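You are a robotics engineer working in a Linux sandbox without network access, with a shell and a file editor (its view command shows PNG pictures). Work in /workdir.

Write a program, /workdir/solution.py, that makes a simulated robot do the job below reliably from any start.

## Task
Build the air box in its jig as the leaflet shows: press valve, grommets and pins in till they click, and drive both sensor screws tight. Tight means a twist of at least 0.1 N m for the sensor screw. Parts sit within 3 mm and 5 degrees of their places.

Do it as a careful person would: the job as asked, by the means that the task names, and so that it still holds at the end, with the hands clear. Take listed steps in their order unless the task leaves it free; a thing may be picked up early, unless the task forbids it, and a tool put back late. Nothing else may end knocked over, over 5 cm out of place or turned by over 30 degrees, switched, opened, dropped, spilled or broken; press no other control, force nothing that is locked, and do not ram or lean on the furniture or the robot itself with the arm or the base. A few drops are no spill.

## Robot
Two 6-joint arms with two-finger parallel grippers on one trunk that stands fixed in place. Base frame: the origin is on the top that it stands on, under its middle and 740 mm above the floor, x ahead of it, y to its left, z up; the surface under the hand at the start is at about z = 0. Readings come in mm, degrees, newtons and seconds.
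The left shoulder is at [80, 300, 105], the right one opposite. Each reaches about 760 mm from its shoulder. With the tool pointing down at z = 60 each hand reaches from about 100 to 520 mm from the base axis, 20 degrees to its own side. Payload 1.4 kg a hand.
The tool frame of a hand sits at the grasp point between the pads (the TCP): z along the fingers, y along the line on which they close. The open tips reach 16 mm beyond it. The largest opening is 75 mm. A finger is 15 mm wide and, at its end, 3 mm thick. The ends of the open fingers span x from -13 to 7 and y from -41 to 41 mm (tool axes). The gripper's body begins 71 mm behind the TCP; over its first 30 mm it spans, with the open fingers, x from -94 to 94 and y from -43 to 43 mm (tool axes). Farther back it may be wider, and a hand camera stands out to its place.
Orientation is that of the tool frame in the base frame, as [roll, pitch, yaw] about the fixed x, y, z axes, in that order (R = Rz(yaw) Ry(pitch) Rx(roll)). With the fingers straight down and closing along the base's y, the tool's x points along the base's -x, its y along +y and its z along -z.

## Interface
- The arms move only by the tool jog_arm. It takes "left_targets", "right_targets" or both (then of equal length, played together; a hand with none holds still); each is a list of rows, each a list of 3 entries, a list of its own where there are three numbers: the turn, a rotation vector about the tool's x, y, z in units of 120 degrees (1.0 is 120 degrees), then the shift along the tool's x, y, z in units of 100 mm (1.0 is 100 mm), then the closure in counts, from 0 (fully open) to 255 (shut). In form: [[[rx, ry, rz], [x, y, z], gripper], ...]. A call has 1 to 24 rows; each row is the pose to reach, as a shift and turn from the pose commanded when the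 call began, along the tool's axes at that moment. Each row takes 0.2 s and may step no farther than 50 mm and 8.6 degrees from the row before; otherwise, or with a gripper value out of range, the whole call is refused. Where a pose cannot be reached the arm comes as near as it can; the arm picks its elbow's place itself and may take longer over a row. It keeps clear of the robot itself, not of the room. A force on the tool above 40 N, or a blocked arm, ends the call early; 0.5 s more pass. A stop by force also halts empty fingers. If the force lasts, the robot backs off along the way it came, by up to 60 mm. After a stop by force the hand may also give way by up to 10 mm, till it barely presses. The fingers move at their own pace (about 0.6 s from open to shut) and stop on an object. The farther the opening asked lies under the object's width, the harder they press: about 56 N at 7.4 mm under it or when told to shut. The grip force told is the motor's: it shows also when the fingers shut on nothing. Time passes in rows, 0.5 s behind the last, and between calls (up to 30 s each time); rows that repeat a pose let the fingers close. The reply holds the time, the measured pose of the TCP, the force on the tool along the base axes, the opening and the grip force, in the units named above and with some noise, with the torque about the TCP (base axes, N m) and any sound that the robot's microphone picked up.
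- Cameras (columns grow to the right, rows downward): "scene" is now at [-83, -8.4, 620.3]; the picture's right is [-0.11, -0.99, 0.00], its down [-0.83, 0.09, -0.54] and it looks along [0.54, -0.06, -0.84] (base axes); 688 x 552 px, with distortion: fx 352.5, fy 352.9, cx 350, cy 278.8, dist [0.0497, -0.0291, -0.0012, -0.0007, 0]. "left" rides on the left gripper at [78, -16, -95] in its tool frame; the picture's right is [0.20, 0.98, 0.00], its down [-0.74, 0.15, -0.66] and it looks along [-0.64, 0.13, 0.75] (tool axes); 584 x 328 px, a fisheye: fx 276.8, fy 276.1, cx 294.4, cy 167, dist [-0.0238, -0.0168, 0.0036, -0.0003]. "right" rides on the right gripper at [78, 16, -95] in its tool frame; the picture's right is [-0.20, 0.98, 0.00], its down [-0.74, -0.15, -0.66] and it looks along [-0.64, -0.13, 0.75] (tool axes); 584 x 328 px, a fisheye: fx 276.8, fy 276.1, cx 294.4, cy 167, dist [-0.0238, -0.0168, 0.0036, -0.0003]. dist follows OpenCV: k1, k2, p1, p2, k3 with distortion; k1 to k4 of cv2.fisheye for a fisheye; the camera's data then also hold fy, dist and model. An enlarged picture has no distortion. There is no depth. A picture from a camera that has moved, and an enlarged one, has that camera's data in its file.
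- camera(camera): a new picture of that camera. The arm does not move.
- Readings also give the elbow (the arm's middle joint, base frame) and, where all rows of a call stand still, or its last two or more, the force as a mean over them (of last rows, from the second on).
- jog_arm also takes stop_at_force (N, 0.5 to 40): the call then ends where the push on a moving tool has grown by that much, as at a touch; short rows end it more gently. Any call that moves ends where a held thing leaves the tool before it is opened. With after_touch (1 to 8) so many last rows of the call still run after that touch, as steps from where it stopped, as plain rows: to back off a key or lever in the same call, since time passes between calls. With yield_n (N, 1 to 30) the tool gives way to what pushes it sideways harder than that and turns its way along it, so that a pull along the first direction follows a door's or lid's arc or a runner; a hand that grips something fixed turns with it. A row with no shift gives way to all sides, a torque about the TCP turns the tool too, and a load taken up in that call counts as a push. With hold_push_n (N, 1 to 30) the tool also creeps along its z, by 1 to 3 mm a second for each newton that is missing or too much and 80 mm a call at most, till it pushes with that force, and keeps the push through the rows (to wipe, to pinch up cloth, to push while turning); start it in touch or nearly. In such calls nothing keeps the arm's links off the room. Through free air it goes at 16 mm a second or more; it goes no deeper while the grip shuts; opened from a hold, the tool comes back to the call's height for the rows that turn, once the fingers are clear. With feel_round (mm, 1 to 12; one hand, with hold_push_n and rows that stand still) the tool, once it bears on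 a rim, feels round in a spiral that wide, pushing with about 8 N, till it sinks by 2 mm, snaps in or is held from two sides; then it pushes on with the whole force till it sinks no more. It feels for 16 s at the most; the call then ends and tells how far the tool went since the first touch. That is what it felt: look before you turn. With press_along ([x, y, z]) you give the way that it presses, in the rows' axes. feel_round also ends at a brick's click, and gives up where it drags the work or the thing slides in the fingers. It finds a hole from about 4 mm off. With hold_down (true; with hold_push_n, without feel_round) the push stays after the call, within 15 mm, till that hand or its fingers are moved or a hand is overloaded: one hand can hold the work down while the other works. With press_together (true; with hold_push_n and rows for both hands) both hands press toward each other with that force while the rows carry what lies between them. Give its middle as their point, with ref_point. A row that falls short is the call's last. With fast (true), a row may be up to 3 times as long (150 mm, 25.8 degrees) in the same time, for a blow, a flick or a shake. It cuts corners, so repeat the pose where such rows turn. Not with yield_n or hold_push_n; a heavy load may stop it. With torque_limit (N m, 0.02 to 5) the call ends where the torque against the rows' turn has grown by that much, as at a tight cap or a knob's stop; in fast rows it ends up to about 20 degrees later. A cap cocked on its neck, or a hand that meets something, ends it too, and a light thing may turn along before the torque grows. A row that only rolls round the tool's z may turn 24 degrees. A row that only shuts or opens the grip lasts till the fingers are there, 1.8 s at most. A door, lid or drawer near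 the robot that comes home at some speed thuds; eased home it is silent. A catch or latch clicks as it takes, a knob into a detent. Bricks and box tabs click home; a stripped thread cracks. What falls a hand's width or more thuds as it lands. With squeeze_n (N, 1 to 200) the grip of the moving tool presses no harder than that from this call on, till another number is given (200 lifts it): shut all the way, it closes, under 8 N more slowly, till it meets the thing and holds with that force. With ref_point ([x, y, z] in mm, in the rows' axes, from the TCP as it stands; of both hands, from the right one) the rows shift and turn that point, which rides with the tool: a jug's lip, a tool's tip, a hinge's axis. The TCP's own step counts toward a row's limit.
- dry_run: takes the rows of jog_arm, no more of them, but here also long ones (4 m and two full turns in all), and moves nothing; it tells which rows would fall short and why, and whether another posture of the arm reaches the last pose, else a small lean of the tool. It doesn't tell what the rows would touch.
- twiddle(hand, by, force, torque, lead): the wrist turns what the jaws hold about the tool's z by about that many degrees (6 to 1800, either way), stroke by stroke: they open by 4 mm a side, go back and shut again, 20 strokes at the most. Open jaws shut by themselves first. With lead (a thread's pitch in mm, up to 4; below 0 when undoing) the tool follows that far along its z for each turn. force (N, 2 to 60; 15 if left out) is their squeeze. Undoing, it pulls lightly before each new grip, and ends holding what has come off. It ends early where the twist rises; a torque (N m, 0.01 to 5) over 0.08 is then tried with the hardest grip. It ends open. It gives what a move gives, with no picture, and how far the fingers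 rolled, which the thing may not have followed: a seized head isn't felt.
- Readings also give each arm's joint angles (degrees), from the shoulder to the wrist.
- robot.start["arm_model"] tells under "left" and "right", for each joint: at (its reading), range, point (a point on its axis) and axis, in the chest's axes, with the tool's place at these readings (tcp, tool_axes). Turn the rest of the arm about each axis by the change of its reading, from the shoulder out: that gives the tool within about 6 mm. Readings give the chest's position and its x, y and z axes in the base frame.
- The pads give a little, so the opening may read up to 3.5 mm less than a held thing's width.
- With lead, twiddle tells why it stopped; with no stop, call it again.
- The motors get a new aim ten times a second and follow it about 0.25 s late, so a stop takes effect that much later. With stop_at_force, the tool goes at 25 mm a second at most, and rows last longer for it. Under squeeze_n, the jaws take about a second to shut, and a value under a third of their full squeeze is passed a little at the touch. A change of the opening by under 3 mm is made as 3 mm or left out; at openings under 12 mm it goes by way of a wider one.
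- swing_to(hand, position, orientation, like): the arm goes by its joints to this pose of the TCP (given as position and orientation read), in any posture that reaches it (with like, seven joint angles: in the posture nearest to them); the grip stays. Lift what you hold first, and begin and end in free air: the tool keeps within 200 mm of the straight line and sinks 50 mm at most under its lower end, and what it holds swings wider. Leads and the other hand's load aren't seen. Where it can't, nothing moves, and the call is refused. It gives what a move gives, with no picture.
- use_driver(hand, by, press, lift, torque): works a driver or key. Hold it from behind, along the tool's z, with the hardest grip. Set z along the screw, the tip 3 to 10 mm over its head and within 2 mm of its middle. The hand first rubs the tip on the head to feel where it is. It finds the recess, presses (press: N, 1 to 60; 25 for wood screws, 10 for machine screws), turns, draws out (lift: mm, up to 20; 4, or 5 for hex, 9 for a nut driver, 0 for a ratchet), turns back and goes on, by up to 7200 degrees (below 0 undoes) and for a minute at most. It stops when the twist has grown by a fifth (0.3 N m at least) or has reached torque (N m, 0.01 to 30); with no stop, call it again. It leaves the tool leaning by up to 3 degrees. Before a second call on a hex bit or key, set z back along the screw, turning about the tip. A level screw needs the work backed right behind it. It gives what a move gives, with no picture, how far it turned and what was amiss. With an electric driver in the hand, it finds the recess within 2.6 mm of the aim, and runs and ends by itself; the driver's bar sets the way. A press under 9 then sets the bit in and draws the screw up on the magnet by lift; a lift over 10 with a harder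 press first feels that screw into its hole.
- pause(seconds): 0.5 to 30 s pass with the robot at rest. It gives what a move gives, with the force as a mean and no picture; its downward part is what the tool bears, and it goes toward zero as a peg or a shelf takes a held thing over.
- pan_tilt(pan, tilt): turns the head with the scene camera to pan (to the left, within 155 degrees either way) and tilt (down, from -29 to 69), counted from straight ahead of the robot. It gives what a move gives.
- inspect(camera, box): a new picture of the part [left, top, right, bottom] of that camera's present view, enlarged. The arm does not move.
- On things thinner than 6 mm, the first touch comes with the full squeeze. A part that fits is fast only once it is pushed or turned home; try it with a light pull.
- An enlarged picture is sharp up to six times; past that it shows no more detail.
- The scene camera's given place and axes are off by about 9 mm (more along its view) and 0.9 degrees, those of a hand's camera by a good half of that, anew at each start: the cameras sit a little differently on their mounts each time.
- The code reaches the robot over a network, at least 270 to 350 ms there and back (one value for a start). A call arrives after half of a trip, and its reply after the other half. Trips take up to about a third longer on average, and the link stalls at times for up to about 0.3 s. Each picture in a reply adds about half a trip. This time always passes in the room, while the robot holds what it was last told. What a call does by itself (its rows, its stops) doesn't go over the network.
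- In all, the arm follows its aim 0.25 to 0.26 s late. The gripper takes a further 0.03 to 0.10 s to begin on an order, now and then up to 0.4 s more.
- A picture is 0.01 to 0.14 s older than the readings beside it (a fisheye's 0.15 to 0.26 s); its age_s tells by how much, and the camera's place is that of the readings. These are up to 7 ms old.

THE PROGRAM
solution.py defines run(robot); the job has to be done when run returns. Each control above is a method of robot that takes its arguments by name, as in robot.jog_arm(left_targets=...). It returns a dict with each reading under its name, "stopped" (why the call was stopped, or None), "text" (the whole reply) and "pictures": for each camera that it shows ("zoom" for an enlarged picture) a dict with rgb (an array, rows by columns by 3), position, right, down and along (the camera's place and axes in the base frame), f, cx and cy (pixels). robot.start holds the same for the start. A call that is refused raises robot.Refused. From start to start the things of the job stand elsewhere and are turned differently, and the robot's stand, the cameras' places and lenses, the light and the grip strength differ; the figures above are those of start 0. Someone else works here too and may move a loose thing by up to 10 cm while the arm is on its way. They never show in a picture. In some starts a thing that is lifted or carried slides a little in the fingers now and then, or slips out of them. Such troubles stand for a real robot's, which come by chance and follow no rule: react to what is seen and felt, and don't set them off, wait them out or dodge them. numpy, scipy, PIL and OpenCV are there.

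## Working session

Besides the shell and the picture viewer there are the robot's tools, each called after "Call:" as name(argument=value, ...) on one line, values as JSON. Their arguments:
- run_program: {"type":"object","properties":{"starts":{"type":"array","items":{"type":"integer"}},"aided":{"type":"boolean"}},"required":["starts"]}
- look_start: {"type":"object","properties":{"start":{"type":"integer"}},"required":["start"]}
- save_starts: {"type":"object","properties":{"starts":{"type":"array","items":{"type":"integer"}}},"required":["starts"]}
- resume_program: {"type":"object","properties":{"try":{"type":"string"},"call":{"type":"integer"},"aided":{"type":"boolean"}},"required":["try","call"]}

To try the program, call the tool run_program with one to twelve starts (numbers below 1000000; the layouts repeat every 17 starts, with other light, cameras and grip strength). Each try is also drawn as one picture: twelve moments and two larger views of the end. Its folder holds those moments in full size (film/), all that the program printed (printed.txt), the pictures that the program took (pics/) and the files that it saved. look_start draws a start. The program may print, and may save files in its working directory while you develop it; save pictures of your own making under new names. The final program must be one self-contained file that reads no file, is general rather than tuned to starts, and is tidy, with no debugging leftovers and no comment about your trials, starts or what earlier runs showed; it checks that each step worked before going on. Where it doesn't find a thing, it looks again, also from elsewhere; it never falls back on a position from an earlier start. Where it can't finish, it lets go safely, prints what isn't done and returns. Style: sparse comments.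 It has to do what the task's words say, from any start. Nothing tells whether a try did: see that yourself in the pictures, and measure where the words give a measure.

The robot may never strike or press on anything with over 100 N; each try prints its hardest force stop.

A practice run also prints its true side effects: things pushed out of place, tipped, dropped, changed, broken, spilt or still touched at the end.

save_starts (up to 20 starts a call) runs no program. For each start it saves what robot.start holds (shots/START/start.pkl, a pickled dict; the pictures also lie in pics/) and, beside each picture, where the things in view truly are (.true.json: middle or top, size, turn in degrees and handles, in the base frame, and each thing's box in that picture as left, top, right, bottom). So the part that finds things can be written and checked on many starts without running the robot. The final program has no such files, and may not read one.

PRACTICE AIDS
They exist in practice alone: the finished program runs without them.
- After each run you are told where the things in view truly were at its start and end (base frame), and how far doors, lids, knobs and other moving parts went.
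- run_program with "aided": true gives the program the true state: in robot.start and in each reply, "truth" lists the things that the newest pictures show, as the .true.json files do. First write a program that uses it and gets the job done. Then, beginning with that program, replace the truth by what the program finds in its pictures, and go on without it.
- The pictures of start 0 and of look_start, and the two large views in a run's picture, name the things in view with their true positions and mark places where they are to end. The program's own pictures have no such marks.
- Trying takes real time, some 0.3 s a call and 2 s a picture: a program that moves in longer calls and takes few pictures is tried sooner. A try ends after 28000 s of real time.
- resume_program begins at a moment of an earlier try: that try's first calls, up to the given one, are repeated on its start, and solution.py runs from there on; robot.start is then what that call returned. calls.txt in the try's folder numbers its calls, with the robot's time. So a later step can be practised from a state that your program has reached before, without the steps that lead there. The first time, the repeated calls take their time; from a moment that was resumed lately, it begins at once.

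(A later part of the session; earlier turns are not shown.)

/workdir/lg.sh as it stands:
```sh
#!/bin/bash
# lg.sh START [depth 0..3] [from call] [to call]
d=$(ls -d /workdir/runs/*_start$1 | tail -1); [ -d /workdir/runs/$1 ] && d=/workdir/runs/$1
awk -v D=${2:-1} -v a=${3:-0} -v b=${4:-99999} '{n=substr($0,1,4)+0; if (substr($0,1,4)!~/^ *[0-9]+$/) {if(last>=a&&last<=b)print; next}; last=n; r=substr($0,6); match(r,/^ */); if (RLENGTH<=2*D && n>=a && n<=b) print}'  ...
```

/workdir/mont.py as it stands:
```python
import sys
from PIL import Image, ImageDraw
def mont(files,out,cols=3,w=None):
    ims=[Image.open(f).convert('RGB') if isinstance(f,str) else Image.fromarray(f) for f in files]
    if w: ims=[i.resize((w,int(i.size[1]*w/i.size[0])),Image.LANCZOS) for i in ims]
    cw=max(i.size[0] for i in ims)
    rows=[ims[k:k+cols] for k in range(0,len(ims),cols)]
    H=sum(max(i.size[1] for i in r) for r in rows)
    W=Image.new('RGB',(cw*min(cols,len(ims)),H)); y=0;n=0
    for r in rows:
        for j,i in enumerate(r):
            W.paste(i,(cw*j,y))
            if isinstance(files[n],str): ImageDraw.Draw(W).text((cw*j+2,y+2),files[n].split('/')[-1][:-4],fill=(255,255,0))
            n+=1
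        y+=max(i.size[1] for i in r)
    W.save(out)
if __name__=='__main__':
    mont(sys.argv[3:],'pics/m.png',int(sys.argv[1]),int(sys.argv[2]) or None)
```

```bash
cd /workdir && cat ov.sh; cat src/d_vision.py; COLS=2 W=700 ./ov.sh 146:379 146:415 136:487 136:288
```

```text
#!/bin/bash
# ov.sh START:CALL ... -> montage of overlays (raw picture if there is none)
cd /workdir; f=()
for a in "$@"; do r=${a%%:*}; n=${a##*:}; d=$(ls -d runs/*_start$r 2>/dev/null| tail -1); [ -d runs/$r ] && d=runs/$r
 g=$(ls $d/ov/$(printf %04d $n)_* 2>/dev/null | head -1); [ -z "$g" ] && g=$(cd dev; python -c "import h; print(h.picfile('$(basename $d)',$n))"); f+=($g); done
python mont.py ${COLS:-3} ${W:-500} "${f[@]}"
# ---------------------------------------------------------------- matching shapes in pictures

BINS = 8


def hidden(eye, points, things):
    out = np.zeros(len(points), bool)
    for thing in things:
        back = inv(thing.T)
        out |= thing.shape.hides(apply(back, eye), apply(back, points))
    return out


class View:
    """An undistorted picture and the pose T of its camera."""

    def __init__(self, picture, T):
        self.rgb, self.T, self.cov = picture['rgb'], T, None
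        self.f, self.c = picture['f'], np.array([picture['cx'], picture['cy']]) - .5
        self.size = np.array(self.rgb.shape[1::-1])
        self.maps = {}
        grain = np.abs(self.tones[:, 2:] - self.tones[:, :-2])[::4, ::4]
        self.noise = max(1., 1.5 * float(np.median(norm(grain, axis=2))))

    @property
    def tones(self):
        if 'tones' not in self.maps:
            self.maps['tones'] = cv2.GaussianBlur(255 * (self.rgb.astype(np.float32) / 255) ** .7, (0, 0), .8)
        return self.maps['tones']

    def project(self, points):
        p = apply(inv(self.T), points)
        return self.f * p[..., :2] / np.maximum(p[..., 2:], 1e-3) + self.c

    def inside(self, pixels, border=3):
        return np.all((pixels > border) & (pixels < self.size - 1 - border), -1)

    def ground(self, pixels, height=0.):
        """Where the rays through these pixels meet a level plane."""
        p = (np.asarray(pixels, float) - self.c) / self.f
        rays = np.concatenate([p, np.ones_like(p[..., :1])], -1) @ self.T[:3, :3].T
        return self.T[:3, 3] + rays * (height - self.T[2, 3]) / np.minimum(rays[..., 2:], -1e-3)

    def scale(self, point):
        """Pixels per mm at a point."""
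        return self.f / max(apply(inv(self.T), point)[2], 1.)

    def covered(self, things):
        """The pixels that these things take up."""
        mask = np.zeros(self.rgb.shape[:2], np.uint8)
        for thing in things:
            for corners in thing.shape.solids:
                pixels = self.project(apply(thing.T, corners))
                if np.abs(pixels).max() < 2e4:
                    cv2.fillConvexPoly(mask, cv2.convexHull(pixels.round().astype(np.int32)), 1)
        return mask > 0

    def visible(self, thing, others=(), most=500, border=3):
        """The edge points of a thing that should show, and their tangents, in its own frame."""
        points, tangents = thing.shape.edges(apply(inv(thing.T), self.T[:3, 3]))
        world = apply(thing.T, points)
        keep = np.nonzero(self.inside(self.project(world), border))[0]
        if len(keep) > 2 * most:
            keep = keep[np.linspace(0, len(keep) - 1, 2 * most).astype(int)]
        keep = keep[~hidden(self.T[:3, 3], world[keep], [thing] + [o for o in others if o is not thing])]
        return points[keep], tangents[keep]

    def normals(self, points, tangents):
        pixels = self.project(points)
        along = unit(self.project(points + .1 * tangents) - pixels)
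        return pixels, along[..., ::-1] * [-1, 1]

    def nearest_edges(self, pixels, normals, sigma):
        """The offset along each normal to the likeliest edge of the picture, and its strength."""
        reach = int(2.5 * sigma + 3)
        steps = np.arange(-reach, reach + 1.)
        line = pixels[:, None] + normals[:, None] * steps[:, None]
        strips = [cv2.remap(self.tones, (line + k * normals[:, None, ::-1] * [1, -1]).astype(np.float32), None,
                            cv2.INTER_LINEAR, borderMode=cv2.BORDER_REPLICATE) for k in (-1.5, 0, 1.5)]
        mean = sum(strips) / 3
        slope = norm(mean[:, 2:] - mean[:, :-2], axis=2)
        skew = norm(strips[2] - strips[0], axis=2)[:, 2:-2]
        a, b, c = slope[:, :-2], slope[:, 1:-1], slope[:, 2:]
        offsets = steps[2:-2] + np.clip(.5 * (a - c) / np.minimum(a - 2 * b + c, -1e-6), -.5, .5)
        strength = np.clip(b - self.noise - .6 * skew, 0, None) * ((b >= a) & (b > c))
        strength /= strength + 3 * self.noise + 4
        best = np.argmax(strength * np.exp(-.5 * (offsets / sigma) ** 2), 1)
        rows = np.arange(len(pixels))
        return offsets[rows, best], strength[rows, best]

    def edge_distances(self):
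        """For each edge direction, how far each pixel is from such an edge."""
        if 0 not in self.maps:
            gx, gy = (cv2.Sobel(self.tones, cv2.CV_32F, *d, scale=.25) for d in ((1, 0), (0, 1)))
            xx, yy, xy = (np.sum(a * b, 2) for a, b in ((gx, gx), (gy, gy), (gx, gy)))
            size, turn = np.sqrt(xx + yy), .5 * np.arctan2(2 * xy, xx - yy)
            thin = cv2.Canny((8 * size * np.cos(turn)).astype(np.int16), (8 * size * np.sin(turn)).astype(np.int16),
                             8 * (2 * self.noise + 1), 8 * (3.5 * self.noise + 3), L2gradient=True) > 0
            close = [np.abs((turn / math.pi * BINS - k + BINS / 2) % BINS - BINS / 2) < .9 for k in range(BINS)]
            self.maps[0] = np.array([cv2.distanceTransform((~(thin & c)).astype(np.uint8), cv2.DIST_L2, 3)
                                     for c in close])
        return self.maps[0]

    def edge_maps(self, blur):
        if blur not in self.maps:
            near = np.exp(-.5 * np.minimum(self.edge_distances() / blur, 9) ** 2)
            clutter = np.array([cv2.blur(m, (int(8 * blur) + 9,) * 2) for m in near])
            self.maps[blur] = near - .7 * clutter
        return self.maps[blur]

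    def scores(self, points, tangents, shifts, blur, in_pixels=False):
        """How well these edges match after each of the shifts."""
        if len(points) < 8:
            return np.zeros(len(shifts))
        pixels, normals = self.normals(points, tangents)
        bins = np.round(np.arctan2(normals[:, 1], normals[:, 0]) / math.pi * BINS).astype(int) % BINS
        moved = pixels + shifts[:, None] if in_pixels else self.project(points + shifts[:, None])
        u, v = np.moveaxis(np.clip(np.round(moved), 0, self.size - 1).astype(int), -1, 0)
        seen = self.inside(moved, 1)
        return (self.edge_maps(blur)[bins, v, u] * seen).sum(1) / np.maximum(seen.sum(1), .6 * len(points))

    def support(self, thing, others=(), within=1.5):
        """The share of a thing's visible edges that the picture bears out, and how many points that is of."""
        points, tangents = self.visible(thing, others)
        if len(points) < 8:
            return 0., len(points)
        within = max(within, .45 * self.scale(thing.middle))
        offsets, strength = self.nearest_edges(
            *self.normals(apply(thing.T, points), tangents @ thing.T[:3, :3].T), within)
        return float(np.mean(np.minimum(1, 2.5 * strength) * (np.abs(offsets) < within))), len(points)


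def grid(reach, step):
    n = max(1, math.ceil(reach / step))
    g = np.array(list(itertools.product(np.arange(-n, n + 1) * step, repeat=2)), float)
    return g[norm(g, axis=1) <= reach + step / 2]


def edge_rows(view, thing, points, tangents, sigma):
    """Weighted residuals of a thing's edges, and how they change with a shift of each point."""
    world = apply(thing.T, points)
    pixels, normals = view.normals(world, tangents @ thing.T[:3, :3].T)
    offsets, strength = view.nearest_edges(pixels, normals, sigma)
    p = apply(inv(view.T), world)
    rate = np.c_[normals, -np.sum(normals * p[:, :2], 1) / p[:, 2]] * view.f / p[:, 2:] @ view.T[:3, :3].T
    gap = max(thing.shape.step * view.scale(world.mean(0)), 1.)
    weight = strength / (1 + (offsets / (.6 * sigma)) ** 2) ** 2 * min(1., gap / 12) / (.5 + .1 * sigma ** 2)
    return world, rate, offsets, weight


def refine(pairs, free, others=(), sigmas=(5, 3, 3, 1.5, 1.5, 1), means=None):
    """Moves the free views and things so that each (view, thing) pair agrees; gives the joint covariance.

    A list among the free ones holds views from the same camera pose.
    """
    groups = [x if isinstance(x, list) else [x] for x in free]
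    free = [group[0] for group in groups]
    start = means or [x.T for x in free]
    prior = np.zeros((6 * len(free),) * 2)
    for k, x in enumerate(free):
        prior[6 * k:6 * k + 6, 6 * k:6 * k + 6] = np.linalg.inv(x.cov + 1e-8 * np.eye(6))
    H = prior
    for n, sigma in enumerate(sigmas):
        if n in (0, len(sigmas) // 2):
            edges = [view.visible(thing, others) for view, thing in pairs]
        H, g = prior.copy(), prior @ np.concatenate([between(x.T, T) for x, T in zip(free, start)])
        for (view, thing), (points, tangents) in zip(pairs, edges):
            if len(points) < 5:
                continue
            world, rate, offsets, weight = edge_rows(view, thing, points, tangents, sigma)
            J = np.zeros((len(points), len(H)))
            for k, x in enumerate(free):
                sign = (thing in groups[k]) - (view in groups[k])
                if sign:
                    J[:, 6 * k:6 * k + 6] = sign * np.c_[rate, np.cross(world - x.T[:3, 3], rate) * DEG]
            H += J.T @ (J * weight[:, None])
            g += J.T @ (weight * offsets)
        for group, d in zip(groups, np.linalg.solve(H, g).reshape(-1, 6)):
            for x in group:
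                x.T = nudged(x.T, d)
    return np.linalg.inv(H)


def search(view, thing, others, reach, turns=(0,), keep=1, frame=None):
    """The best matching poses of a thing, as (score, pose), among shifts in a frame's plane and turns about its z.

    Without a frame, the shifts are level and the turns are about the thing's middle.
    """
    start, found = thing.T, []
    frame = pose(thing.middle) if frame is None else frame
    scale = view.scale(thing.middle)
    step = max(2.5 / scale, reach / 10)
    shifts = grid(reach, step) @ frame[:3, :2].T
    for turn in turns:
        thing.T = frame @ pose(R=rz(turn)) @ inv(frame) @ start
        points, tangents = view.visible(thing, others, 150, -int(reach * scale))
        scores = view.scores(apply(thing.T, points), tangents @ thing.T[:3, :3].T, shifts, max(2, round(.7 * step * scale)))
        scores -= .02 * norm(shifts, axis=1) / reach
        found.append((scores.max(), shifted(thing.T, shifts[scores.argmax()])))
    thing.T = start
    return sorted(found, key=lambda c: -c[0])[:keep]


def best_of(found, count):
    return [x for _, x in sorted(found, key=lambda c: -c[0])[:count]]


def aim_view(view, things, others, reach, rolls=(0,)):
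    """Turns a view's camera so that known things fall on their edges; reach is in degrees."""
    pixels = reach * DEG * view.f
    step = max(3., pixels / 14)
    shifts, start, found = grid(pixels, step), view.T, []
    parts = [(t, *view.visible(t, others, 250, -int(pixels))) for t in things]
    points = np.vstack([apply(t.T, p) for t, p, _ in parts])
    tangents = np.vstack([u @ t.T[:3, :3].T for t, _, u in parts])
    if len(points) < 20:
        return 0.
    stride = 1 + len(points) // 400
    centre = np.r_[(view.size / 2 - view.c) / view.f, 1]
    for roll in rolls:
        view.T = start @ pose(R=rot(unit(centre) * roll))
        scores = view.scores(points[::stride], tangents[::stride], shifts, max(2, round(.7 * step)), True)
        moved = centre + np.r_[shifts[scores.argmax()] / view.f, 0]
        found.append((scores.max(), view.T @ pose(R=turn_onto(moved, centre))))
    score, view.T = max(found, key=lambda c: c[0])
    return score


def fit_best(view, thing, others, starts, bias=0.):
    """Refines a thing from each of these poses and keeps the one that the picture bears out best.

    With a bias, a pose that lies far from the first one has to be that much better for each mm or degree.
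    """
    results = []
    for thing.T in starts:
        refine([(view, thing)], [thing], others, (3, 3, 2, 1.5, 1.5, 1))
        results.append((*view.support(thing, others), thing.T))
    enough = max(count for _, count, _ in results) / 2 + 1
    results = [(support * min(1, count / enough), T) for support, count, T in results]
    support, thing.T = max(results, key=lambda r: r[0] - bias * min(10, norm(between(starts[0], r[1]))))
    return support


def scattered(T, cov, count):
    rng = np.random.default_rng(0)
    return [T] + [nudged(T, d) for d in rng.multivariate_normal(np.zeros(6), cov, count)]
```

View /workdir/pics/m.png

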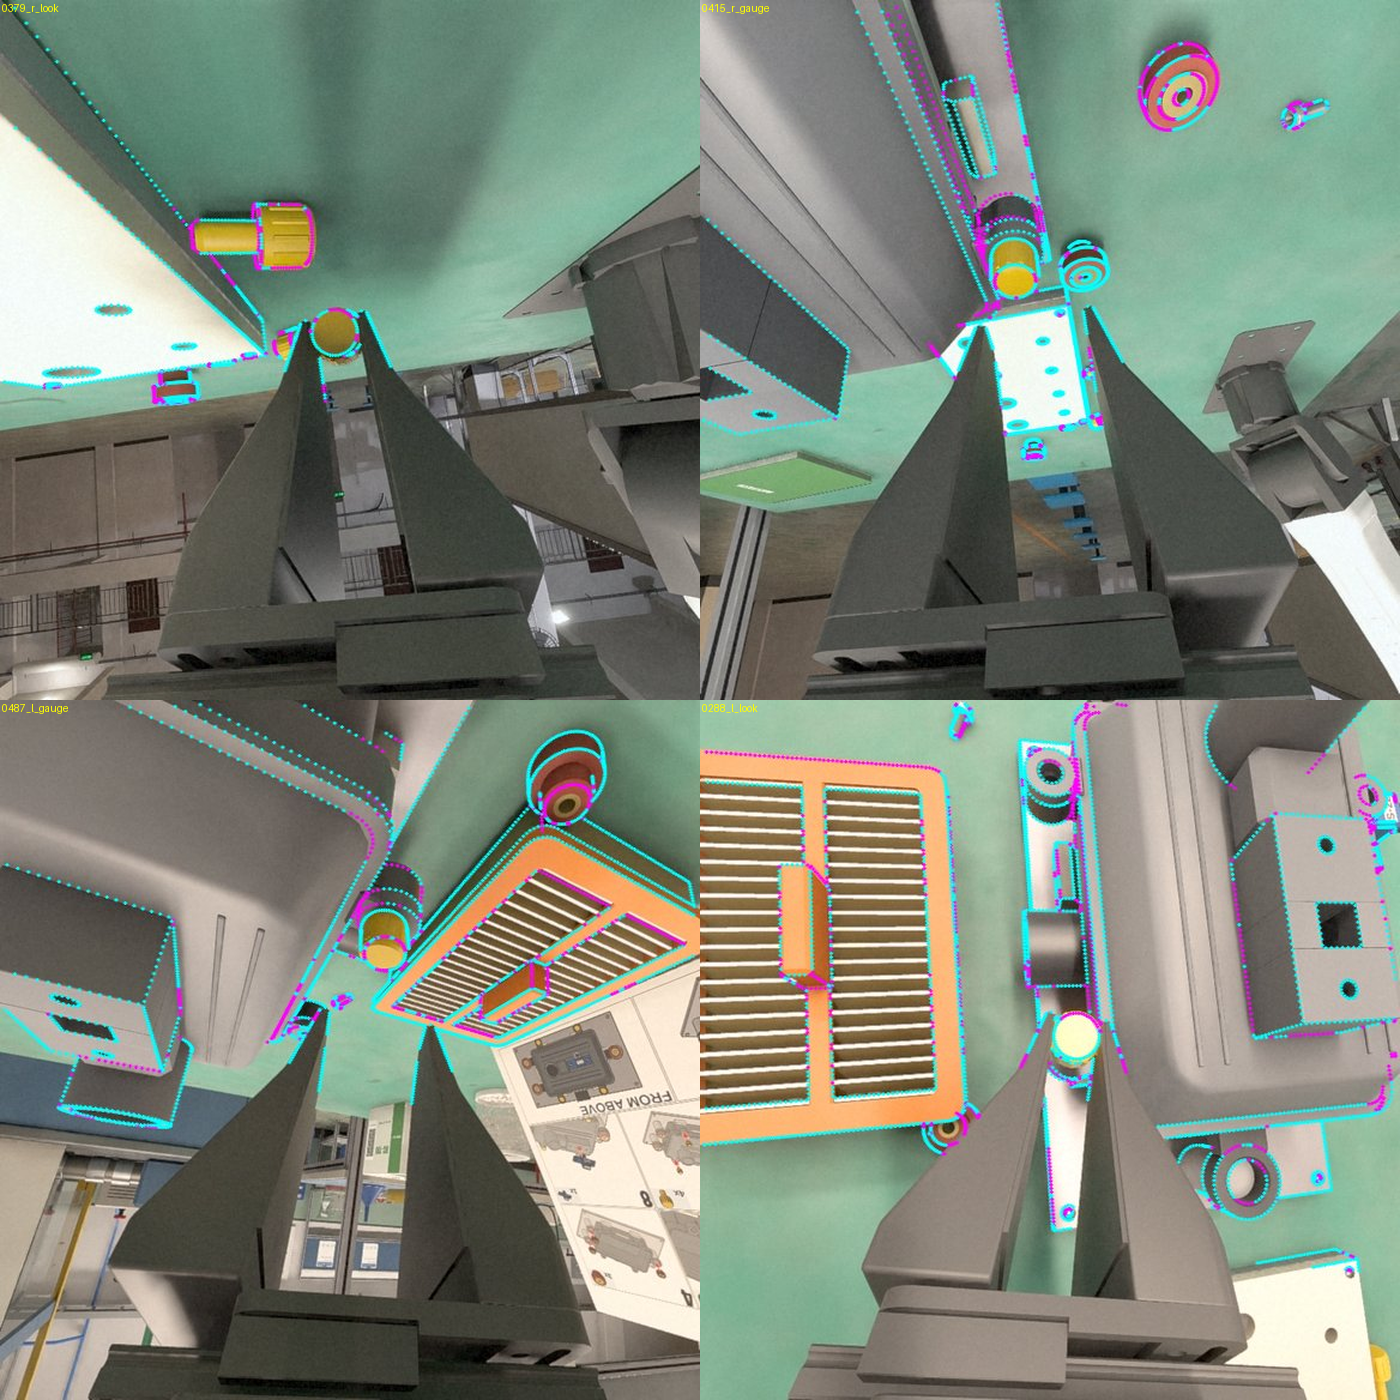

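```bash
cd /workdir && COLS=3 W=520 ./ov.sh 137:268 137:269 137:285 137:284 137:298 137:288; ./lg.sh 141 2 | awk '/STEP 13/{p=1} p' | grep -v -e END -e felt | cut -c1-150 | head -70
```

```text
 535 STEP 13 fit the screw robot 1124s real 1120s cpu 173s mem 357
 535   pick left screw k 46 at [213.1 540.2 4.2] tilt 78
 540     see screw  [-0.2 -1.3 0.1 -0.1 -0.1 1.2] sup 0.75 TRUE-est [-0.9 1.0 -0.3] tilt 78/78
 540     way_in lean 23 aside 0.00 spare 10.00
 546     shut 9.30
 549     grip [0.9 0.2 -0.1 0.3 2.3 0.5] sup 0.83 w 9.30 TRUE-est [0.0 -0.3 1.5] tilt 78/75
 549   insert screw tilt 0
 554     grip [0.1 0.0 -0.1 -0.2 0.1 -0.3] sup 0.73 w 9.30 TRUE-est [0.2 0.1 -0.0] tilt 4/0
 557     grip [-0.0 0.0 0.0 -0.0 -0.2 -0.0] sup 0.74 w 9.30 TRUE-est [-0.7 1.8 1.1] tilt 4/0
 557   feel_way 1 ray [-0.1 -0.3 -1.0] lean 53
 563     tap [1.3 -2.2 6.8] [-0.9 1.4 1.5]  TRUE-est [-0.9 0.4 0.8] tilt 2/2
 565     tap [-0.1 0.1 2.9] [-0.2 1.1 0.0]  TRUE-est [-0.8 1.2 0.4] tilt 3/1
 566     stir [-0.4 0.1 -1.1] [-0.6 0.2 0.3]  TRUE-est [-0.5 1.0 1.3] tilt 3/1
 566   feel_way -> True False
 572     gauge screw True [-0.1 0.3 -0.6 -0.2 0.0 0.0] sup 0.71 TRUE-est [-0.6 1.0 0.3] tilt 0/0
 572 STEP 14 fit the screw robot 1204s real 1208s cpu 185s mem 357
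 572   pick left screw k 47 at [390.2 6.1 4.6] tilt 77
 576     see screw  [-0.4 0.2 0.0 0.1 0.3 0.5] sup 0.76 TRUE-est [0.2 -0.3 -0.5] tilt 78/77
 576     way_in lean 17 aside 0.00 spare 10.00
 579     shut 9.30
 582     grip [0.1 -0.0 0.2 -0.0 0.6 -0.0] sup 0.92 w 9.30 TRUE-est [0.6 1.3 0.1] tilt 77/76
 582   insert screw tilt 0
 587     grip [0.1 0.0 -0.1 0.1 0.1 0.1] sup 0.90 w 9.30 TRUE-est [0.1 0.1 -1.3] tilt 2/1
 590     grip [0.0 -0.0 -0.0 0.0 0.1 0.1] sup 0.90 w 9.30 TRUE-est [-0.1 1.4 -0.5] tilt 2/1
 590   feel_way 1 ray [0.4 0.1 -0.9] lean 59
 593     tap [2.6 1.4 8.2] [1.9 -1.8 0.8]  TRUE-est [-1.0 1.9 -0.6] tilt 1/3
 597     tap [0.5 -0.7 -0.2] [0.3 1.1 0.1]  TRUE-est [-0.3 0.9 -1.6] tilt 0/1
 598     stir [0.7 0.0 -1.9] [-0.4 -0.5 -0.1]  TRUE-est [-0.3 1.1 0.0] tilt 0/1
 598   feel_way -> True False
 605     gauge screw True [0.2 0.3 -0.4 -0.8 -0.2 0.0] sup 0.74 TRUE-est [-0.4 0.7 0.0] tilt 0/1
 605 STEP 15 tighten a screw robot 1274s real 1298s cpu 196s mem 357
 609     gauge screw True [-0.0 0.1 6.7 -0.3 -0.2 0.0] sup 0.84 TRUE-est [-1.0 0.4 -0.0] tilt 0/0
 609   turn_screw left h 6.74 strokes 11 window 56 push 7
 632   turn_screw -> False
 636     gauge screw True [-0.1 0.1 4.4 0.5 0.0 -0.0] sup 0.73 TRUE-est [-2.2 -0.7 0.3] tilt 0/0
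 636   turn_screw left h 4.43 strokes 20 window 56 push 7
 652   turn_screw -> False
 656     gauge screw True [0.1 -0.3 4.3 0.6 -0.4 -0.0] sup 0.80 TRUE-est [-0.1 -2.0 0.5] tilt 0/1
 656   turn_screw left h 4.27 strokes 18 window 60 push 7
 672   turn_screw -> False
 676     gauge screw True [-0.1 -0.0 3.6 0.6 -0.4 -0.0] sup 0.86 TRUE-est [-0.4 -1.5 0.3] tilt 0/1
 676   turn_screw left h 3.64 strokes 18 window 60 push 7
 690   turn_screw -> False
 694     gauge screw True [-0.1 -0.0 4.0 0.6 -0.3 -0.0] sup 0.84 TRUE-est [-0.5 -1.1 -0.1] tilt 0/0
 694   turn_screw left h 4.02 strokes 18 window 60 push 7
 707   turn_screw -> False
 711     gauge screw True [-0.1 0.0 3.7 0.6 -0.2 -0.0] sup 0.80 TRUE-est [-0.6 -1.0 0.2] tilt 0/0
 711   turn_screw left h 3.69 strokes 20 window 56 push 7
 723   turn_screw -> False
 727     gauge screw True [-0.1 -0.0 3.7 0.3 -0.3 -0.0] sup 0.90 TRUE-est [-0.6 -0.7 0.1] tilt 0/0
 727   turn_screw left h 3.68 strokes 20 window 56 push 7
 739   turn_screw -> False
 743     gauge screw True [-0.1 0.1 3.7 0.2 -0.4 -0.0] sup 0.87 TRUE-est [-0.7 -0.8 0.0] tilt 0/0
 743   turn_screw left h 3.71 strokes 20 window 56 push 7
 753     TEXT ['stops so far: 1, the hardest at 40 N', 'stopped in row 14 (left hand): the force on the tool passed its limit at 40 N (the readings ar
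 754     TEXT ['stops so far: 1, the hardest at 40 N'] 
 755     TEXT ['stops so far: 1, the hardest at 40 N'] 
 756     TEXT ['stops so far: 1, the hardest at 40 N'] 
 757     TEXT ['stops so far: 1, the hardest at 40 N'] 
 757   turn_screw -> stopped in row 14 (left hand): the force on the tool passed its limit at 40 N (the readings are from after the stop); the command
 757 !! Setback: stopped in row 14 (left hand): the force on the tool passed its limit at 40 N (the readings are from after the stop); the commanded p
 757    at persist tighten turn_screw stroke play call call
 757   recover
 759     TEXT ['stops so far: 1, the hardest at 40 N'] 
 760     TEXT ['stops so far: 1, the hardest at 40 N'] 
 789   survey  MISSING grommet
 790     TEXT ['stops so far: 1, the hardest at 40 N'] 
 792     TEXT ['stops so far: 1, the hardest at 40 N'] 
 794     gauge screw True [-0.0 0.1 3.2 -0.1 -0.6 0.0] sup 0.89 TRUE-est [-1.7 -0.6 0.5] tilt 0/0
 794   turn_screw left h 3.15 strokes 36 window 56 push 5
```

View /workdir/pics/m.png

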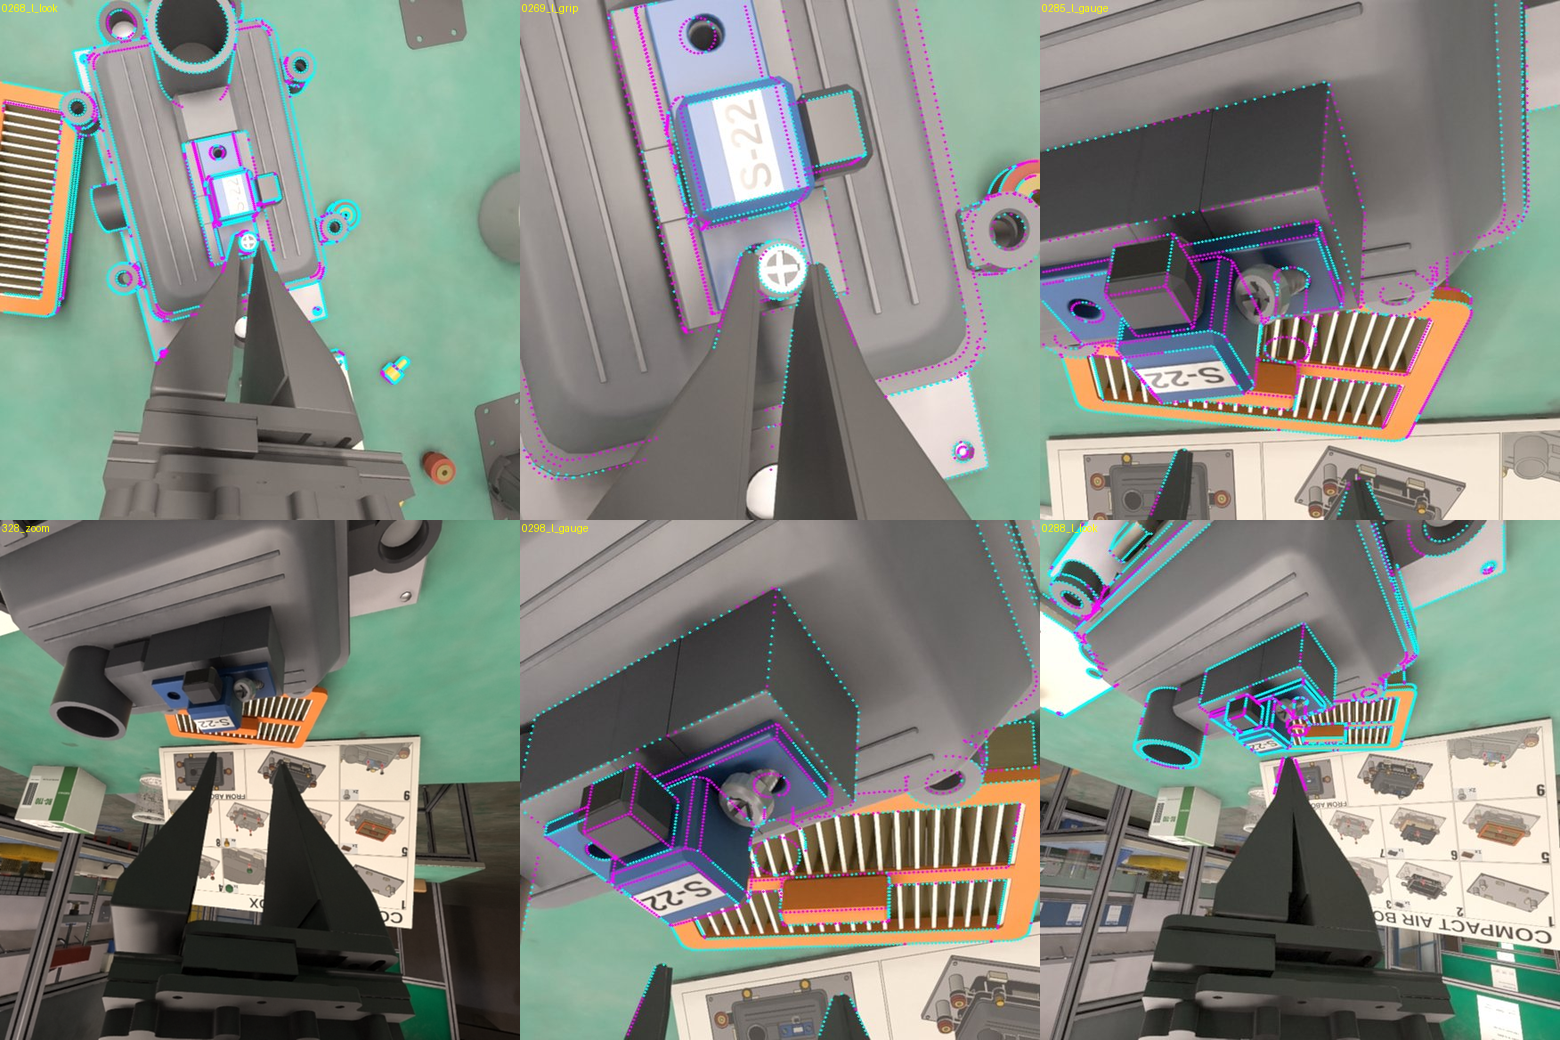

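```bash
cd /workdir && for s in 141 142 148; do echo == $s; ./lg.sh $s 3 | awk '/STEP 15/{p=1} p' | grep -v -e END -e locate -e settle -e "stops so far: ., the hardest at 40 N'\] " | awk '/stroke w/{printf "%s/%s ", substr($4,1,length($4)-1), $6; s=1; next} {if(s)print ""; s=0; print substr($0,1,130)}' | head -60; done
```

```text
== 141
 605 STEP 15 tighten a screw robot 1274s real 1298s cpu 196s mem 357
 609     gauge screw True [-0.0 0.1 6.7 -0.3 -0.2 0.0] sup 0.84 TRUE-est [-1.0 0.4 -0.0] tilt 0/0
 609   turn_screw left h 6.74 strokes 11 window 56 push 7
15.4/0.04 9.6/0.11 9.6/0.07 9.6/0.09 9.6/0.08 9.3/0.05 9.3/0.08 9.6/0.06 9.6/0.09 9.6/0.09 9.6/0.08 9.6/0.06 
 632   turn_screw -> False
 636     gauge screw True [-0.1 0.1 4.4 0.5 0.0 -0.0] sup 0.73 TRUE-est [-2.2 -0.7 0.3] tilt 0/0
 636   turn_screw left h 4.43 strokes 20 window 56 push 7
15.4/0.05 9.3/0.08 9.3/0.07 9.6/0.06 9.6/0.04 0.0/0.05 
 652   turn_screw -> False
 656     gauge screw True [0.1 -0.3 4.3 0.6 -0.4 -0.0] sup 0.80 TRUE-est [-0.1 -2.0 0.5] tilt 0/1
 656   turn_screw left h 4.27 strokes 18 window 60 push 7
16.0/0.06 9.6/0.08 9.3/0.08 9.3/0.11 0.0/0.10 
 672   turn_screw -> False
 676     gauge screw True [-0.1 -0.0 3.6 0.6 -0.4 -0.0] sup 0.86 TRUE-est [-0.4 -1.5 0.3] tilt 0/1
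 676   turn_screw left h 3.64 strokes 18 window 60 push 7
16.0/0.02 0.0/0.07 
 690   turn_screw -> False
 694     gauge screw True [-0.1 -0.0 4.0 0.6 -0.3 -0.0] sup 0.84 TRUE-est [-0.5 -1.1 -0.1] tilt 0/0
 694   turn_screw left h 4.02 strokes 18 window 60 push 7
16.0/0.04 9.6/0.00 0.0/0.06 
 707   turn_screw -> False
 711     gauge screw True [-0.1 0.0 3.7 0.6 -0.2 -0.0] sup 0.80 TRUE-est [-0.6 -1.0 0.2] tilt 0/0
 711   turn_screw left h 3.69 strokes 20 window 56 push 7
16.0/0.09 0.0/0.07 
 723   turn_screw -> False
 727     gauge screw True [-0.1 -0.0 3.7 0.3 -0.3 -0.0] sup 0.90 TRUE-est [-0.6 -0.7 0.1] tilt 0/0
 727   turn_screw left h 3.68 strokes 20 window 56 push 7
16.0/0.05 0.0/0.06 
 739   turn_screw -> False
 743     gauge screw True [-0.1 0.1 3.7 0.2 -0.4 -0.0] sup 0.87 TRUE-est [-0.7 -0.8 0.0] tilt 0/0
 743   turn_screw left h 3.71 strokes 20 window 56 push 7
16.0/0.05 9.0/0.11 
 753     TEXT ['stops so far: 1, the hardest at 40 N', 'stopped in row 14 (left hand): the force on the tool passed its limit at 4
8.6/0.00 
 757   turn_screw -> stopped in row 14 (left hand): the force on the tool passed its limit at 40 N (the readings are from after th
 757 !! Setback: stopped in row 14 (left hand): the force on the tool passed its limit at 40 N (the readings are from after the st
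 757    at persist tighten turn_screw stroke play call call
 757   recover
 789   survey  MISSING grommet
 794     gauge screw True [-0.0 0.1 3.2 -0.1 -0.6 0.0] sup 0.89 TRUE-est [-1.7 -0.6 0.5] tilt 0/0
 794   turn_screw left h 3.15 strokes 36 window 56 push 5
15.4/0.05 
 805     TEXT ['stops so far: 2, the hardest at 40 N', 'stopped in row 14 (left hand): the force on the tool passed its limit at 4
9.0/-0.08 
 809   turn_screw -> stopped in row 14 (left hand): the force on the tool passed its limit at 40 N (the readings are from after th
 809 !! Setback: stopped in row 14 (left hand): the force on the tool passed its limit at 40 N (the readings are from after the st
 809    at persist tighten turn_screw stroke play call call
 809   recover
 840   survey  MISSING grommet
 845     gauge screw True [-0.1 0.2 3.2 0.0 -0.7 0.0] sup 0.87 TRUE-est [-2.3 0.2 0.4] tilt 0/0
 845   turn_screw left h 3.22 strokes 37 window 56 push 5
15.7/0.06 0.0/0.07 
 858   turn_screw -> False
 862     gauge screw True [-0.1 -0.2 4.2 0.3 -0.6 -0.0] sup 0.92 TRUE-est [0.3 -0.5 -0.6] tilt 0/0
 862   turn_screw left h 4.25 strokes 20 window 56 push 5
16.0/0.05 9.6/0.10 9.6/0.07 9.6/0.06 9.3/0.10 8.6/0.07 0.0/0.04 
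 880   turn_screw -> False
 884     gauge screw True [-0.1 -0.1 3.3 0.0 -0.3 0.0] sup 0.90 TRUE-est [-0.3 -0.4 -0.7] tilt 0/0
 884   turn_screw left h 3.31 strokes 37 window 56 push 5
16.0/0.07 8.3/0.15 0.0/0.03 
== 142
 329 STEP 15 tighten a screw robot 657s real 747s cpu 112s mem 303
 333     gauge screw True [-0.0 0.1 6.4 -0.1 0.1 0.0] sup 0.81 TRUE-est [-0.7 0.1 0.0] tilt 0/0
 333   turn_screw left h 6.39 strokes 12 window 52 push 5
15.2/0.04 9.6/0.05 9.6/0.03 9.6/0.07 9.6/0.03 9.6/0.04 9.6/0.09 9.6/0.03 9.6/0.05 9.6/0.06 9.6/0.04 9.6/0.08 9.6/0.04 
 357   turn_screw -> False
 361     gauge screw True [-2.7 -0.3 8.8 0.9 -6.6 -0.1] sup 0.85 TRUE-est [1.4 1.3 -4.3] tilt 0/7
 361   turn_screw left h 8.78 strokes 12 window 52 push 7
15.6/0.05 9.6/0.06 9.6/0.06 9.6/0.09 9.6/0.07 9.6/0.10 9.6/0.06 9.6/0.10 9.6/0.08 9.6/0.07 9.6/0.05 9.6/0.03 9.6/0.05 
 384   turn_screw -> False
 388     gauge screw True [-0.2 0.3 2.2 0.5 -0.2 -0.0] sup 0.88 TRUE-est [-2.4 -0.5 1.4] tilt 0/1
 388   turn_screw left h 2.15 strokes 31 window 52 push 7
15.6/0.08 
 397     TEXT ['stopped in row 23 (left hand): the held thing left the tool; the commanded pose is now the measured one'] stopped 
0.0/-0.04 
 401   turn_screw -> stopped in row 23 (left hand): the held thing left the tool; the commanded pose is now the measured one
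 401 !! Setback: stopped in row 23 (left hand): the held thing left the tool; the commanded pose is now the measured one
 401    at persist tighten turn_screw stroke play call call
 401   recover
 422   survey  MISSING grommet
 427     gauge screw True [-0.1 0.0 2.6 0.2 -0.6 -0.0] sup 0.84 TRUE-est [-3.7 -2.1 1.0] tilt 0/1
 427   turn_screw left h 2.58 strokes 32 window 56 push 5
16.0/0.03 
 437     TEXT ['stopped in row 22 (left hand): the held thing left the tool; the commanded pose is now the measured one'] stopped 
0.0/-0.03 
 441   turn_screw -> stopped in row 22 (left hand): the held thing left the tool; the commanded pose is now the measured one
 441 !! Setback: stopped in row 22 (left hand): the held thing left the tool; the commanded pose is now the measured one
 441    at persist tighten turn_screw stroke play call call
 441   recover
 462   survey  MISSING grommet
 467     gauge screw True [-0.1 -0.1 2.7 0.2 -0.6 -0.0] sup 0.94 TRUE-est [-3.1 -1.8 1.1] tilt 0/1
 467   turn_screw left h 2.66 strokes 32 window 56 push 5
16.0/0.10 9.2/0.07 
 478     TEXT ['stopped in row 18 (left hand): the held thing left the tool; the commanded pose is now the measured one'] stopped 
0.0/-0.06 
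 482   turn_screw -> stopped in row 18 (left hand): the held thing left the tool; the commanded pose is now the measured one
 482 !! Setback: stopped in row 18 (left hand): the held thing left the tool; the commanded pose is now the measured one
 482    at persist tighten turn_screw stroke play call call
 482 GAVE UP tighten a screw
== 148
 383 STEP 15 tighten a screw robot 784s real 876s cpu 124s mem 312
 387     gauge screw True [-0.1 0.2 6.6 0.2 0.1 -0.0] sup 0.88 TRUE-est [0.3 0.4 -0.5] tilt 0/0
 387   turn_screw right h 6.65 strokes 12 window 52 push 5
16.4/0.02 9.4/0.08 9.5/0.09 9.5/0.09 9.5/0.07 9.5/0.03 9.5/0.12 9.5/0.10 9.5/0.12 9.5/0.05 9.5/0.09 9.4/0.10 9.5/0.08 
 412   turn_screw -> False
 416     gauge screw True [-0.1 0.1 5.0 0.2 -0.4 -0.0] sup 0.94 TRUE-est [0.1 -0.6 -0.8] tilt 0/0
 416   turn_screw right h 5.03 strokes 22 window 52 push 5
15.5/0.08 9.4/0.07 9.4/0.07 9.4/0.05 9.4/0.08 9.4/0.06 9.4/0.03 9.5/0.05 9.4/0.06 9.5/0.04 9.4/0.09 0.0/0.03 
 439   turn_screw -> False
 443     gauge screw True [-0.1 -0.1 3.7 0.3 -0.4 -0.0] sup 0.94 TRUE-est [0.8 -0.3 -0.5] tilt 0/0
 443   turn_screw right h 3.74 strokes 22 window 52 push 5
16.0/0.07 0.0/0.11 
 454   turn_screw -> False
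 458     gauge screw True [-0.1 -0.0 3.7 0.1 -0.4 0.0] sup 0.96 TRUE-est [0.5 -0.3 -0.4] tilt 0/0
 458   turn_screw right h 3.70 strokes 24 window 48 push 5
16.0/0.08 0.0/0.05 
 469   turn_screw -> False
 473     gauge screw True [-0.1 0.1 3.6 0.0 -0.5 0.0] sup 0.96 TRUE-est [0.4 -0.3 -0.4] tilt 0/0
 473   turn_screw right h 3.61 strokes 24 window 48 push 5
16.0/0.04 0.0/0.03 
 483     TEXT ['stops so far: 3, the hardest at 40 N', 'stopped in row 2 (right hand): the force on the tool passed its limit at 4
 483   turn_screw -> stopped in row 2 (right hand): the force on the tool passed its limit at 40 N (the readings are from after th
 483 !! Setback: stopped in row 2 (right hand): the force on the tool passed its limit at 40 N (the readings are from after the st
 483    at persist tighten turn_screw steer play call call
 483   recover
 498   survey 
 504     gauge screw True [-0.1 -0.1 3.4 0.4 -0.6 -0.0] sup 0.97 TRUE-est [0.3 -0.1 -0.2] tilt 0/1
 504   turn_screw right h 3.43 strokes 46 window 48 push 5
16.1/0.06 0.0/0.07 
 515   turn_screw -> False
 519     gauge screw True [-0.1 0.0 3.7 0.1 -0.4 -0.0] sup 0.98 TRUE-est [0.4 -0.3 -0.4] tilt 0/0
 519   turn_screw right h 3.70 strokes 24 window 48 push 5
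16.0/0.01 0.0/0.04 
 532   turn_screw -> False
 536     gauge screw True [-0.1 -0.0 3.7 0.3 -0.5 -0.0] sup 0.96 TRUE-est [0.3 -0.3 -0.4] tilt 0/0
 536   turn_screw right h 3.67 strokes 24 window 48 push 5
16.0/0.07 0.0/0.03 
 549   turn_screw -> False
 553     gauge screw True [-0.1 0.0 3.7 0.0 -0.6 0.0] sup 0.97 TRUE-est [0.3 -0.3 -0.4] tilt 0/0
 553   turn_screw right h 3.72 strokes 24 window 48 push 5
16.0/0.05 0.0/0.05 
 564   turn_screw -> False
 568     gauge screw True [-0.1 -0.0 3.7 0.2 -0.6 -0.0] sup 0.95 TRUE-est [0.2 -0.2 -0.5] tilt 0/0
 568   turn_screw right h 3.73 strokes 24 window 48 push 5
16.0/0.03 0.0/0.04 
 579   turn_screw -> False
 583     gauge screw True [-0.1 -0.1 3.5 0.1 -0.6 0.0] sup 0.98 TRUE-est [0.2 -0.2 -0.3] tilt 0/0
 583   turn_screw right h 3.54 strokes 24 window 48 push 5
16.0/0.08 0.0/0.02 
 598   turn_screw -> False
 602     gauge screw True [-0.1 -0.1 3.6 0.1 -0.5 0.0] sup 0.95 TRUE-est [0.2 -0.2 -0.3] tilt 0/0
 602   turn_screw right h 3.62 strokes 24 window 48 push 5
16.0/0.02 0.0/0.07 
 613   turn_screw -> False
 617     gauge screw True [-0.1 -0.1 3.6 0.2 -0.5 0.0] sup 0.95 TRUE-est [0.1 -0.2 -0.3] tilt 0/0
 617   turn_screw right h 3.62 strokes 24 window 48 push 5
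16.0/0.05 0.0/0.09 
 628   turn_screw -> False
 632     gauge screw True [-0.1 -0.0 3.5 0.2 -0.5 -0.0] sup 0.97 TRUE-est [0.1 -0.3 -0.2] tilt 0/0
 632   turn_screw right h 3.50 strokes 47 window 48 push 5
```

```bash
cd /workdir && for s in 136 137 138 139 140 141 142 143 146 148; do echo == $s; ./lg.sh $s 2 | awk '/pick .* housing/{p=1} /STEP 7/{p=0} p' | grep -e "see hous" -e " grip " -e feel_way -e way_in | head -6 | cut -c1-140; done
```

```text
== 136
 146     see housing  [-0.6 -0.3 -0.4 0.1 -0.2 0.1] sup 0.80 TRUE-est [-0.1 1.0 0.9] tilt 0/0 dyaw -0
 146     way_in lean 15 aside 0.00 spare 16.00
 153     grip [0.2 -0.3 0.1 0.3 0.0 -0.1] sup 0.78 w 3.60 TRUE-est [-1.1 1.3 0.5] tilt 3/2 dyaw -0
 157     grip [0.1 -0.2 0.4 0.2 0.0 -0.1] sup 0.78 w 3.60 TRUE-est [-1.5 -0.4 0.4] tilt 2/1 dyaw -0
 159     grip [0.0 -0.0 0.1 0.0 -0.0 -0.0] sup 0.80 w 3.60 TRUE-est [-0.4 0.2 0.6] tilt 1/1 dyaw -0
 159   feel_way 1 ray [0.1 -0.8 -0.6] lean 15
== 137
 125     see housing  [-0.1 -0.3 -0.6 0.0 -0.1 0.2] sup 0.80 TRUE-est [-0.0 0.7 0.6] tilt 0/0 dyaw -0
 125     way_in lean 15 aside 0.00 spare 16.00
 131     grip [-0.4 0.0 0.2 0.3 -0.1 0.1] sup 0.76 w 3.60 TRUE-est [-1.0 1.6 0.4] tilt 3/2 dyaw 0
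 135     grip [-0.0 -0.3 0.4 0.3 -0.0 -0.0] sup 0.77 w 3.60 TRUE-est [-2.4 0.4 0.6] tilt 2/2 dyaw -1
 137     grip [-0.0 0.0 0.1 0.0 -0.0 -0.0] sup 0.78 w 3.60 TRUE-est [1.2 2.1 1.2] tilt 1/1 dyaw -0
 137   feel_way 1 ray [0.2 -0.8 -0.6] lean 15
== 138
 139     see housing  [0.6 0.1 -1.1 -0.1 -0.2 -0.3] sup 0.78 TRUE-est [0.2 -1.0 1.6] tilt 0/0 dyaw 0
 139     way_in lean 30 aside 0.00 spare 16.00
 148     grip [0.0 0.0 0.0 0.0 0.0 0.0] sup 0.50 w 3.60 TRUE-est [-0.7 -1.7 1.0] tilt 2/2 dyaw -0
 152     grip [0.0 0.0 0.0 0.0 0.0 0.0] sup 0.43 w 3.60 TRUE-est [-0.5 -2.4 -0.6] tilt 2/1 dyaw 0
 154     grip [0.0 0.0 0.0 0.0 0.0 0.0] sup 0.45 w 3.60 TRUE-est [-0.8 -1.1 -0.3] tilt 1/1 dyaw 0
 154   feel_way 1 ray [0.1 0.9 -0.4] lean 31
== 139
 143     see housing  [-0.2 0.0 -0.2 -0.0 0.1 0.1] sup 0.70 TRUE-est [-0.1 -0.7 0.9] tilt 0/0 dyaw -0
 143     way_in lean 15 aside 0.00 spare 16.00
 150     grip [0.0 0.0 0.0 0.0 0.0 0.0] sup 0.36 w 3.50 TRUE-est [-0.0 -1.8 -0.4] tilt 2/2 dyaw 1
 154     grip [0.0 0.0 0.0 0.0 0.0 0.0] sup 0.28 w 3.50 TRUE-est [1.2 1.2 -0.2] tilt 2/1 dyaw 0
 156     grip [0.0 0.0 0.0 0.0 0.0 0.0] sup 0.28 w 3.50 TRUE-est [-0.4 2.4 -0.3] tilt 1/0 dyaw 0
 156   feel_way 1 ray [0.1 -0.8 -0.6] lean 14
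== 140
 126     see housing  [-0.8 0.5 -1.1 -0.4 -0.4 0.1] sup 0.73 TRUE-est [0.5 -1.4 0.9] tilt 0/0 dyaw -0
 126     way_in lean 15 aside 0.00 spare 16.00
 133     grip [0.0 0.0 0.0 0.0 0.0 0.0] sup 0.28 w 3.60 TRUE-est [-0.4 -3.6 0.3] tilt 2/1 dyaw 0
 137     grip [0.0 0.0 0.0 0.0 0.0 0.0] sup 0.26 w 3.60 TRUE-est [0.0 -2.9 0.0] tilt 1/0 dyaw 0
 139     grip [0.0 0.0 0.0 0.0 0.0 0.0] sup 0.27 w 3.60 TRUE-est [-0.4 -4.0 -0.1] tilt 1/0 dyaw 1
 139   feel_way 1 ray [0.1 0.8 -0.6] lean 15
== 141
 245     see housing  [0.3 -1.0 -0.7 0.3 -0.2 -0.1] sup 0.67 TRUE-est [-1.1 0.7 1.2] tilt 0/0 dyaw 0
 245     way_in lean 15 aside 0.00 spare 16.00
 330     see housing  [-0.2 0.1 -0.3 -0.1 0.1 0.1] sup 0.77 TRUE-est [-0.6 0.1 0.6] tilt 0/0 dyaw 0
 330     way_in lean 0 aside 0.00 spare 16.00
 338     grip [1.7 -0.1 0.9 -0.0 0.3 0.2] sup 0.82 w 3.50 TRUE-est [-2.3 2.2 0.6] tilt 1/1 dyaw 1
 342     grip [-0.0 0.2 0.5 0.0 -0.1 -0.1] sup 0.78 w 3.50 TRUE-est [-1.0 1.5 0.6] tilt 1/1 dyaw -0
== 142
 178     see housing  [0.2 -0.0 -0.1 -0.1 0.1 -0.0] sup 0.70 TRUE-est [-0.6 0.7 0.4] tilt 0/0 dyaw 0
 178     way_in lean 0 aside 0.00 spare 16.00
 186     grip [-3.2 0.1 1.1 -0.3 -0.3 -0.0] sup 0.80 w 3.60 TRUE-est [-1.2 -1.8 -0.1] tilt 2/2 dyaw -0
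 190     grip [-0.0 0.4 0.4 -0.3 -0.0 -0.0] sup 0.79 w 3.60 TRUE-est [-1.3 -0.9 0.2] tilt 1/1 dyaw -0
 192     grip [-0.0 0.1 0.0 -0.0 -0.0 -0.0] sup 0.81 w 3.60 TRUE-est [-0.9 -0.6 -0.0] tilt 1/1 dyaw -0
 192   feel_way 1 ray [-0.1 0.6 -0.8] lean 1
== 143
 154     see housing  [0.2 -0.9 0.1 -0.1 -0.2 -0.1] sup 0.77 TRUE-est [-0.4 1.1 0.3] tilt 0/0 dyaw 1
 154     way_in lean 30 aside 0.00 spare 16.00
 161     grip [-1.4 0.5 2.1 -0.6 -0.1 0.2] sup 0.81 w 3.60 TRUE-est [-0.9 -1.4 0.9] tilt 1/1 dyaw -0
 165     grip [0.0 0.0 0.0 0.0 0.0 0.0] sup 0.67 w 3.60 TRUE-est [-1.4 0.8 0.1] tilt 1/1 dyaw 0
 167     grip [0.0 0.0 0.0 0.0 0.0 0.0] sup 0.69 w 3.60 TRUE-est [1.8 1.3 -0.0] tilt 1/1 dyaw 1
 167   feel_way 1 ray [0.1 -0.9 -0.4] lean 30
== 146
 149     see housing  [0.5 -0.7 -0.5 0.2 -0.3 -0.0] sup 0.82 TRUE-est [0.1 0.5 0.6] tilt 0/0 dyaw 0
 149     way_in lean 15 aside 0.00 spare 16.00
 156     grip [-1.4 -0.3 0.1 0.5 -0.2 0.2] sup 0.82 w 3.50 TRUE-est [0.2 0.6 0.9] tilt 2/2 dyaw -0
 160     grip [-0.2 -0.1 0.5 0.1 -0.2 -0.0] sup 0.80 w 3.50 TRUE-est [-3.0 -0.1 -0.6] tilt 2/2 dyaw -0
 162     grip [0.0 -0.0 0.0 -0.0 0.0 -0.0] sup 0.82 w 3.50 TRUE-est [1.9 0.7 -0.2] tilt 1/1 dyaw -0
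 162   feel_way 1 ray [0.1 -0.8 -0.6] lean 14
== 148
 150     see housing  [-0.3 0.6 -0.1 -0.3 -0.2 -0.1] sup 0.80 TRUE-est [-0.5 -1.2 0.6] tilt 0/0 dyaw 0
 150     way_in lean 30 aside 0.00 spare 16.00
 159     grip [0.0 0.0 0.0 0.0 0.0 0.0] sup 0.37 w 3.50 TRUE-est [-1.3 -1.8 -2.7] tilt 3/2 dyaw 0
 163     grip [0.0 0.0 0.0 0.0 0.0 0.0] sup 0.36 w 3.50 TRUE-est [0.0 -0.4 -2.3] tilt 1/0 dyaw 1
 165     grip [0.0 0.0 0.0 0.0 0.0 0.0] sup 0.38 w 3.50 TRUE-est [0.2 -0.1 -3.3] tilt 2/1 dyaw 0
 165   feel_way 1 ray [0.1 0.9 -0.4] lean 30
```

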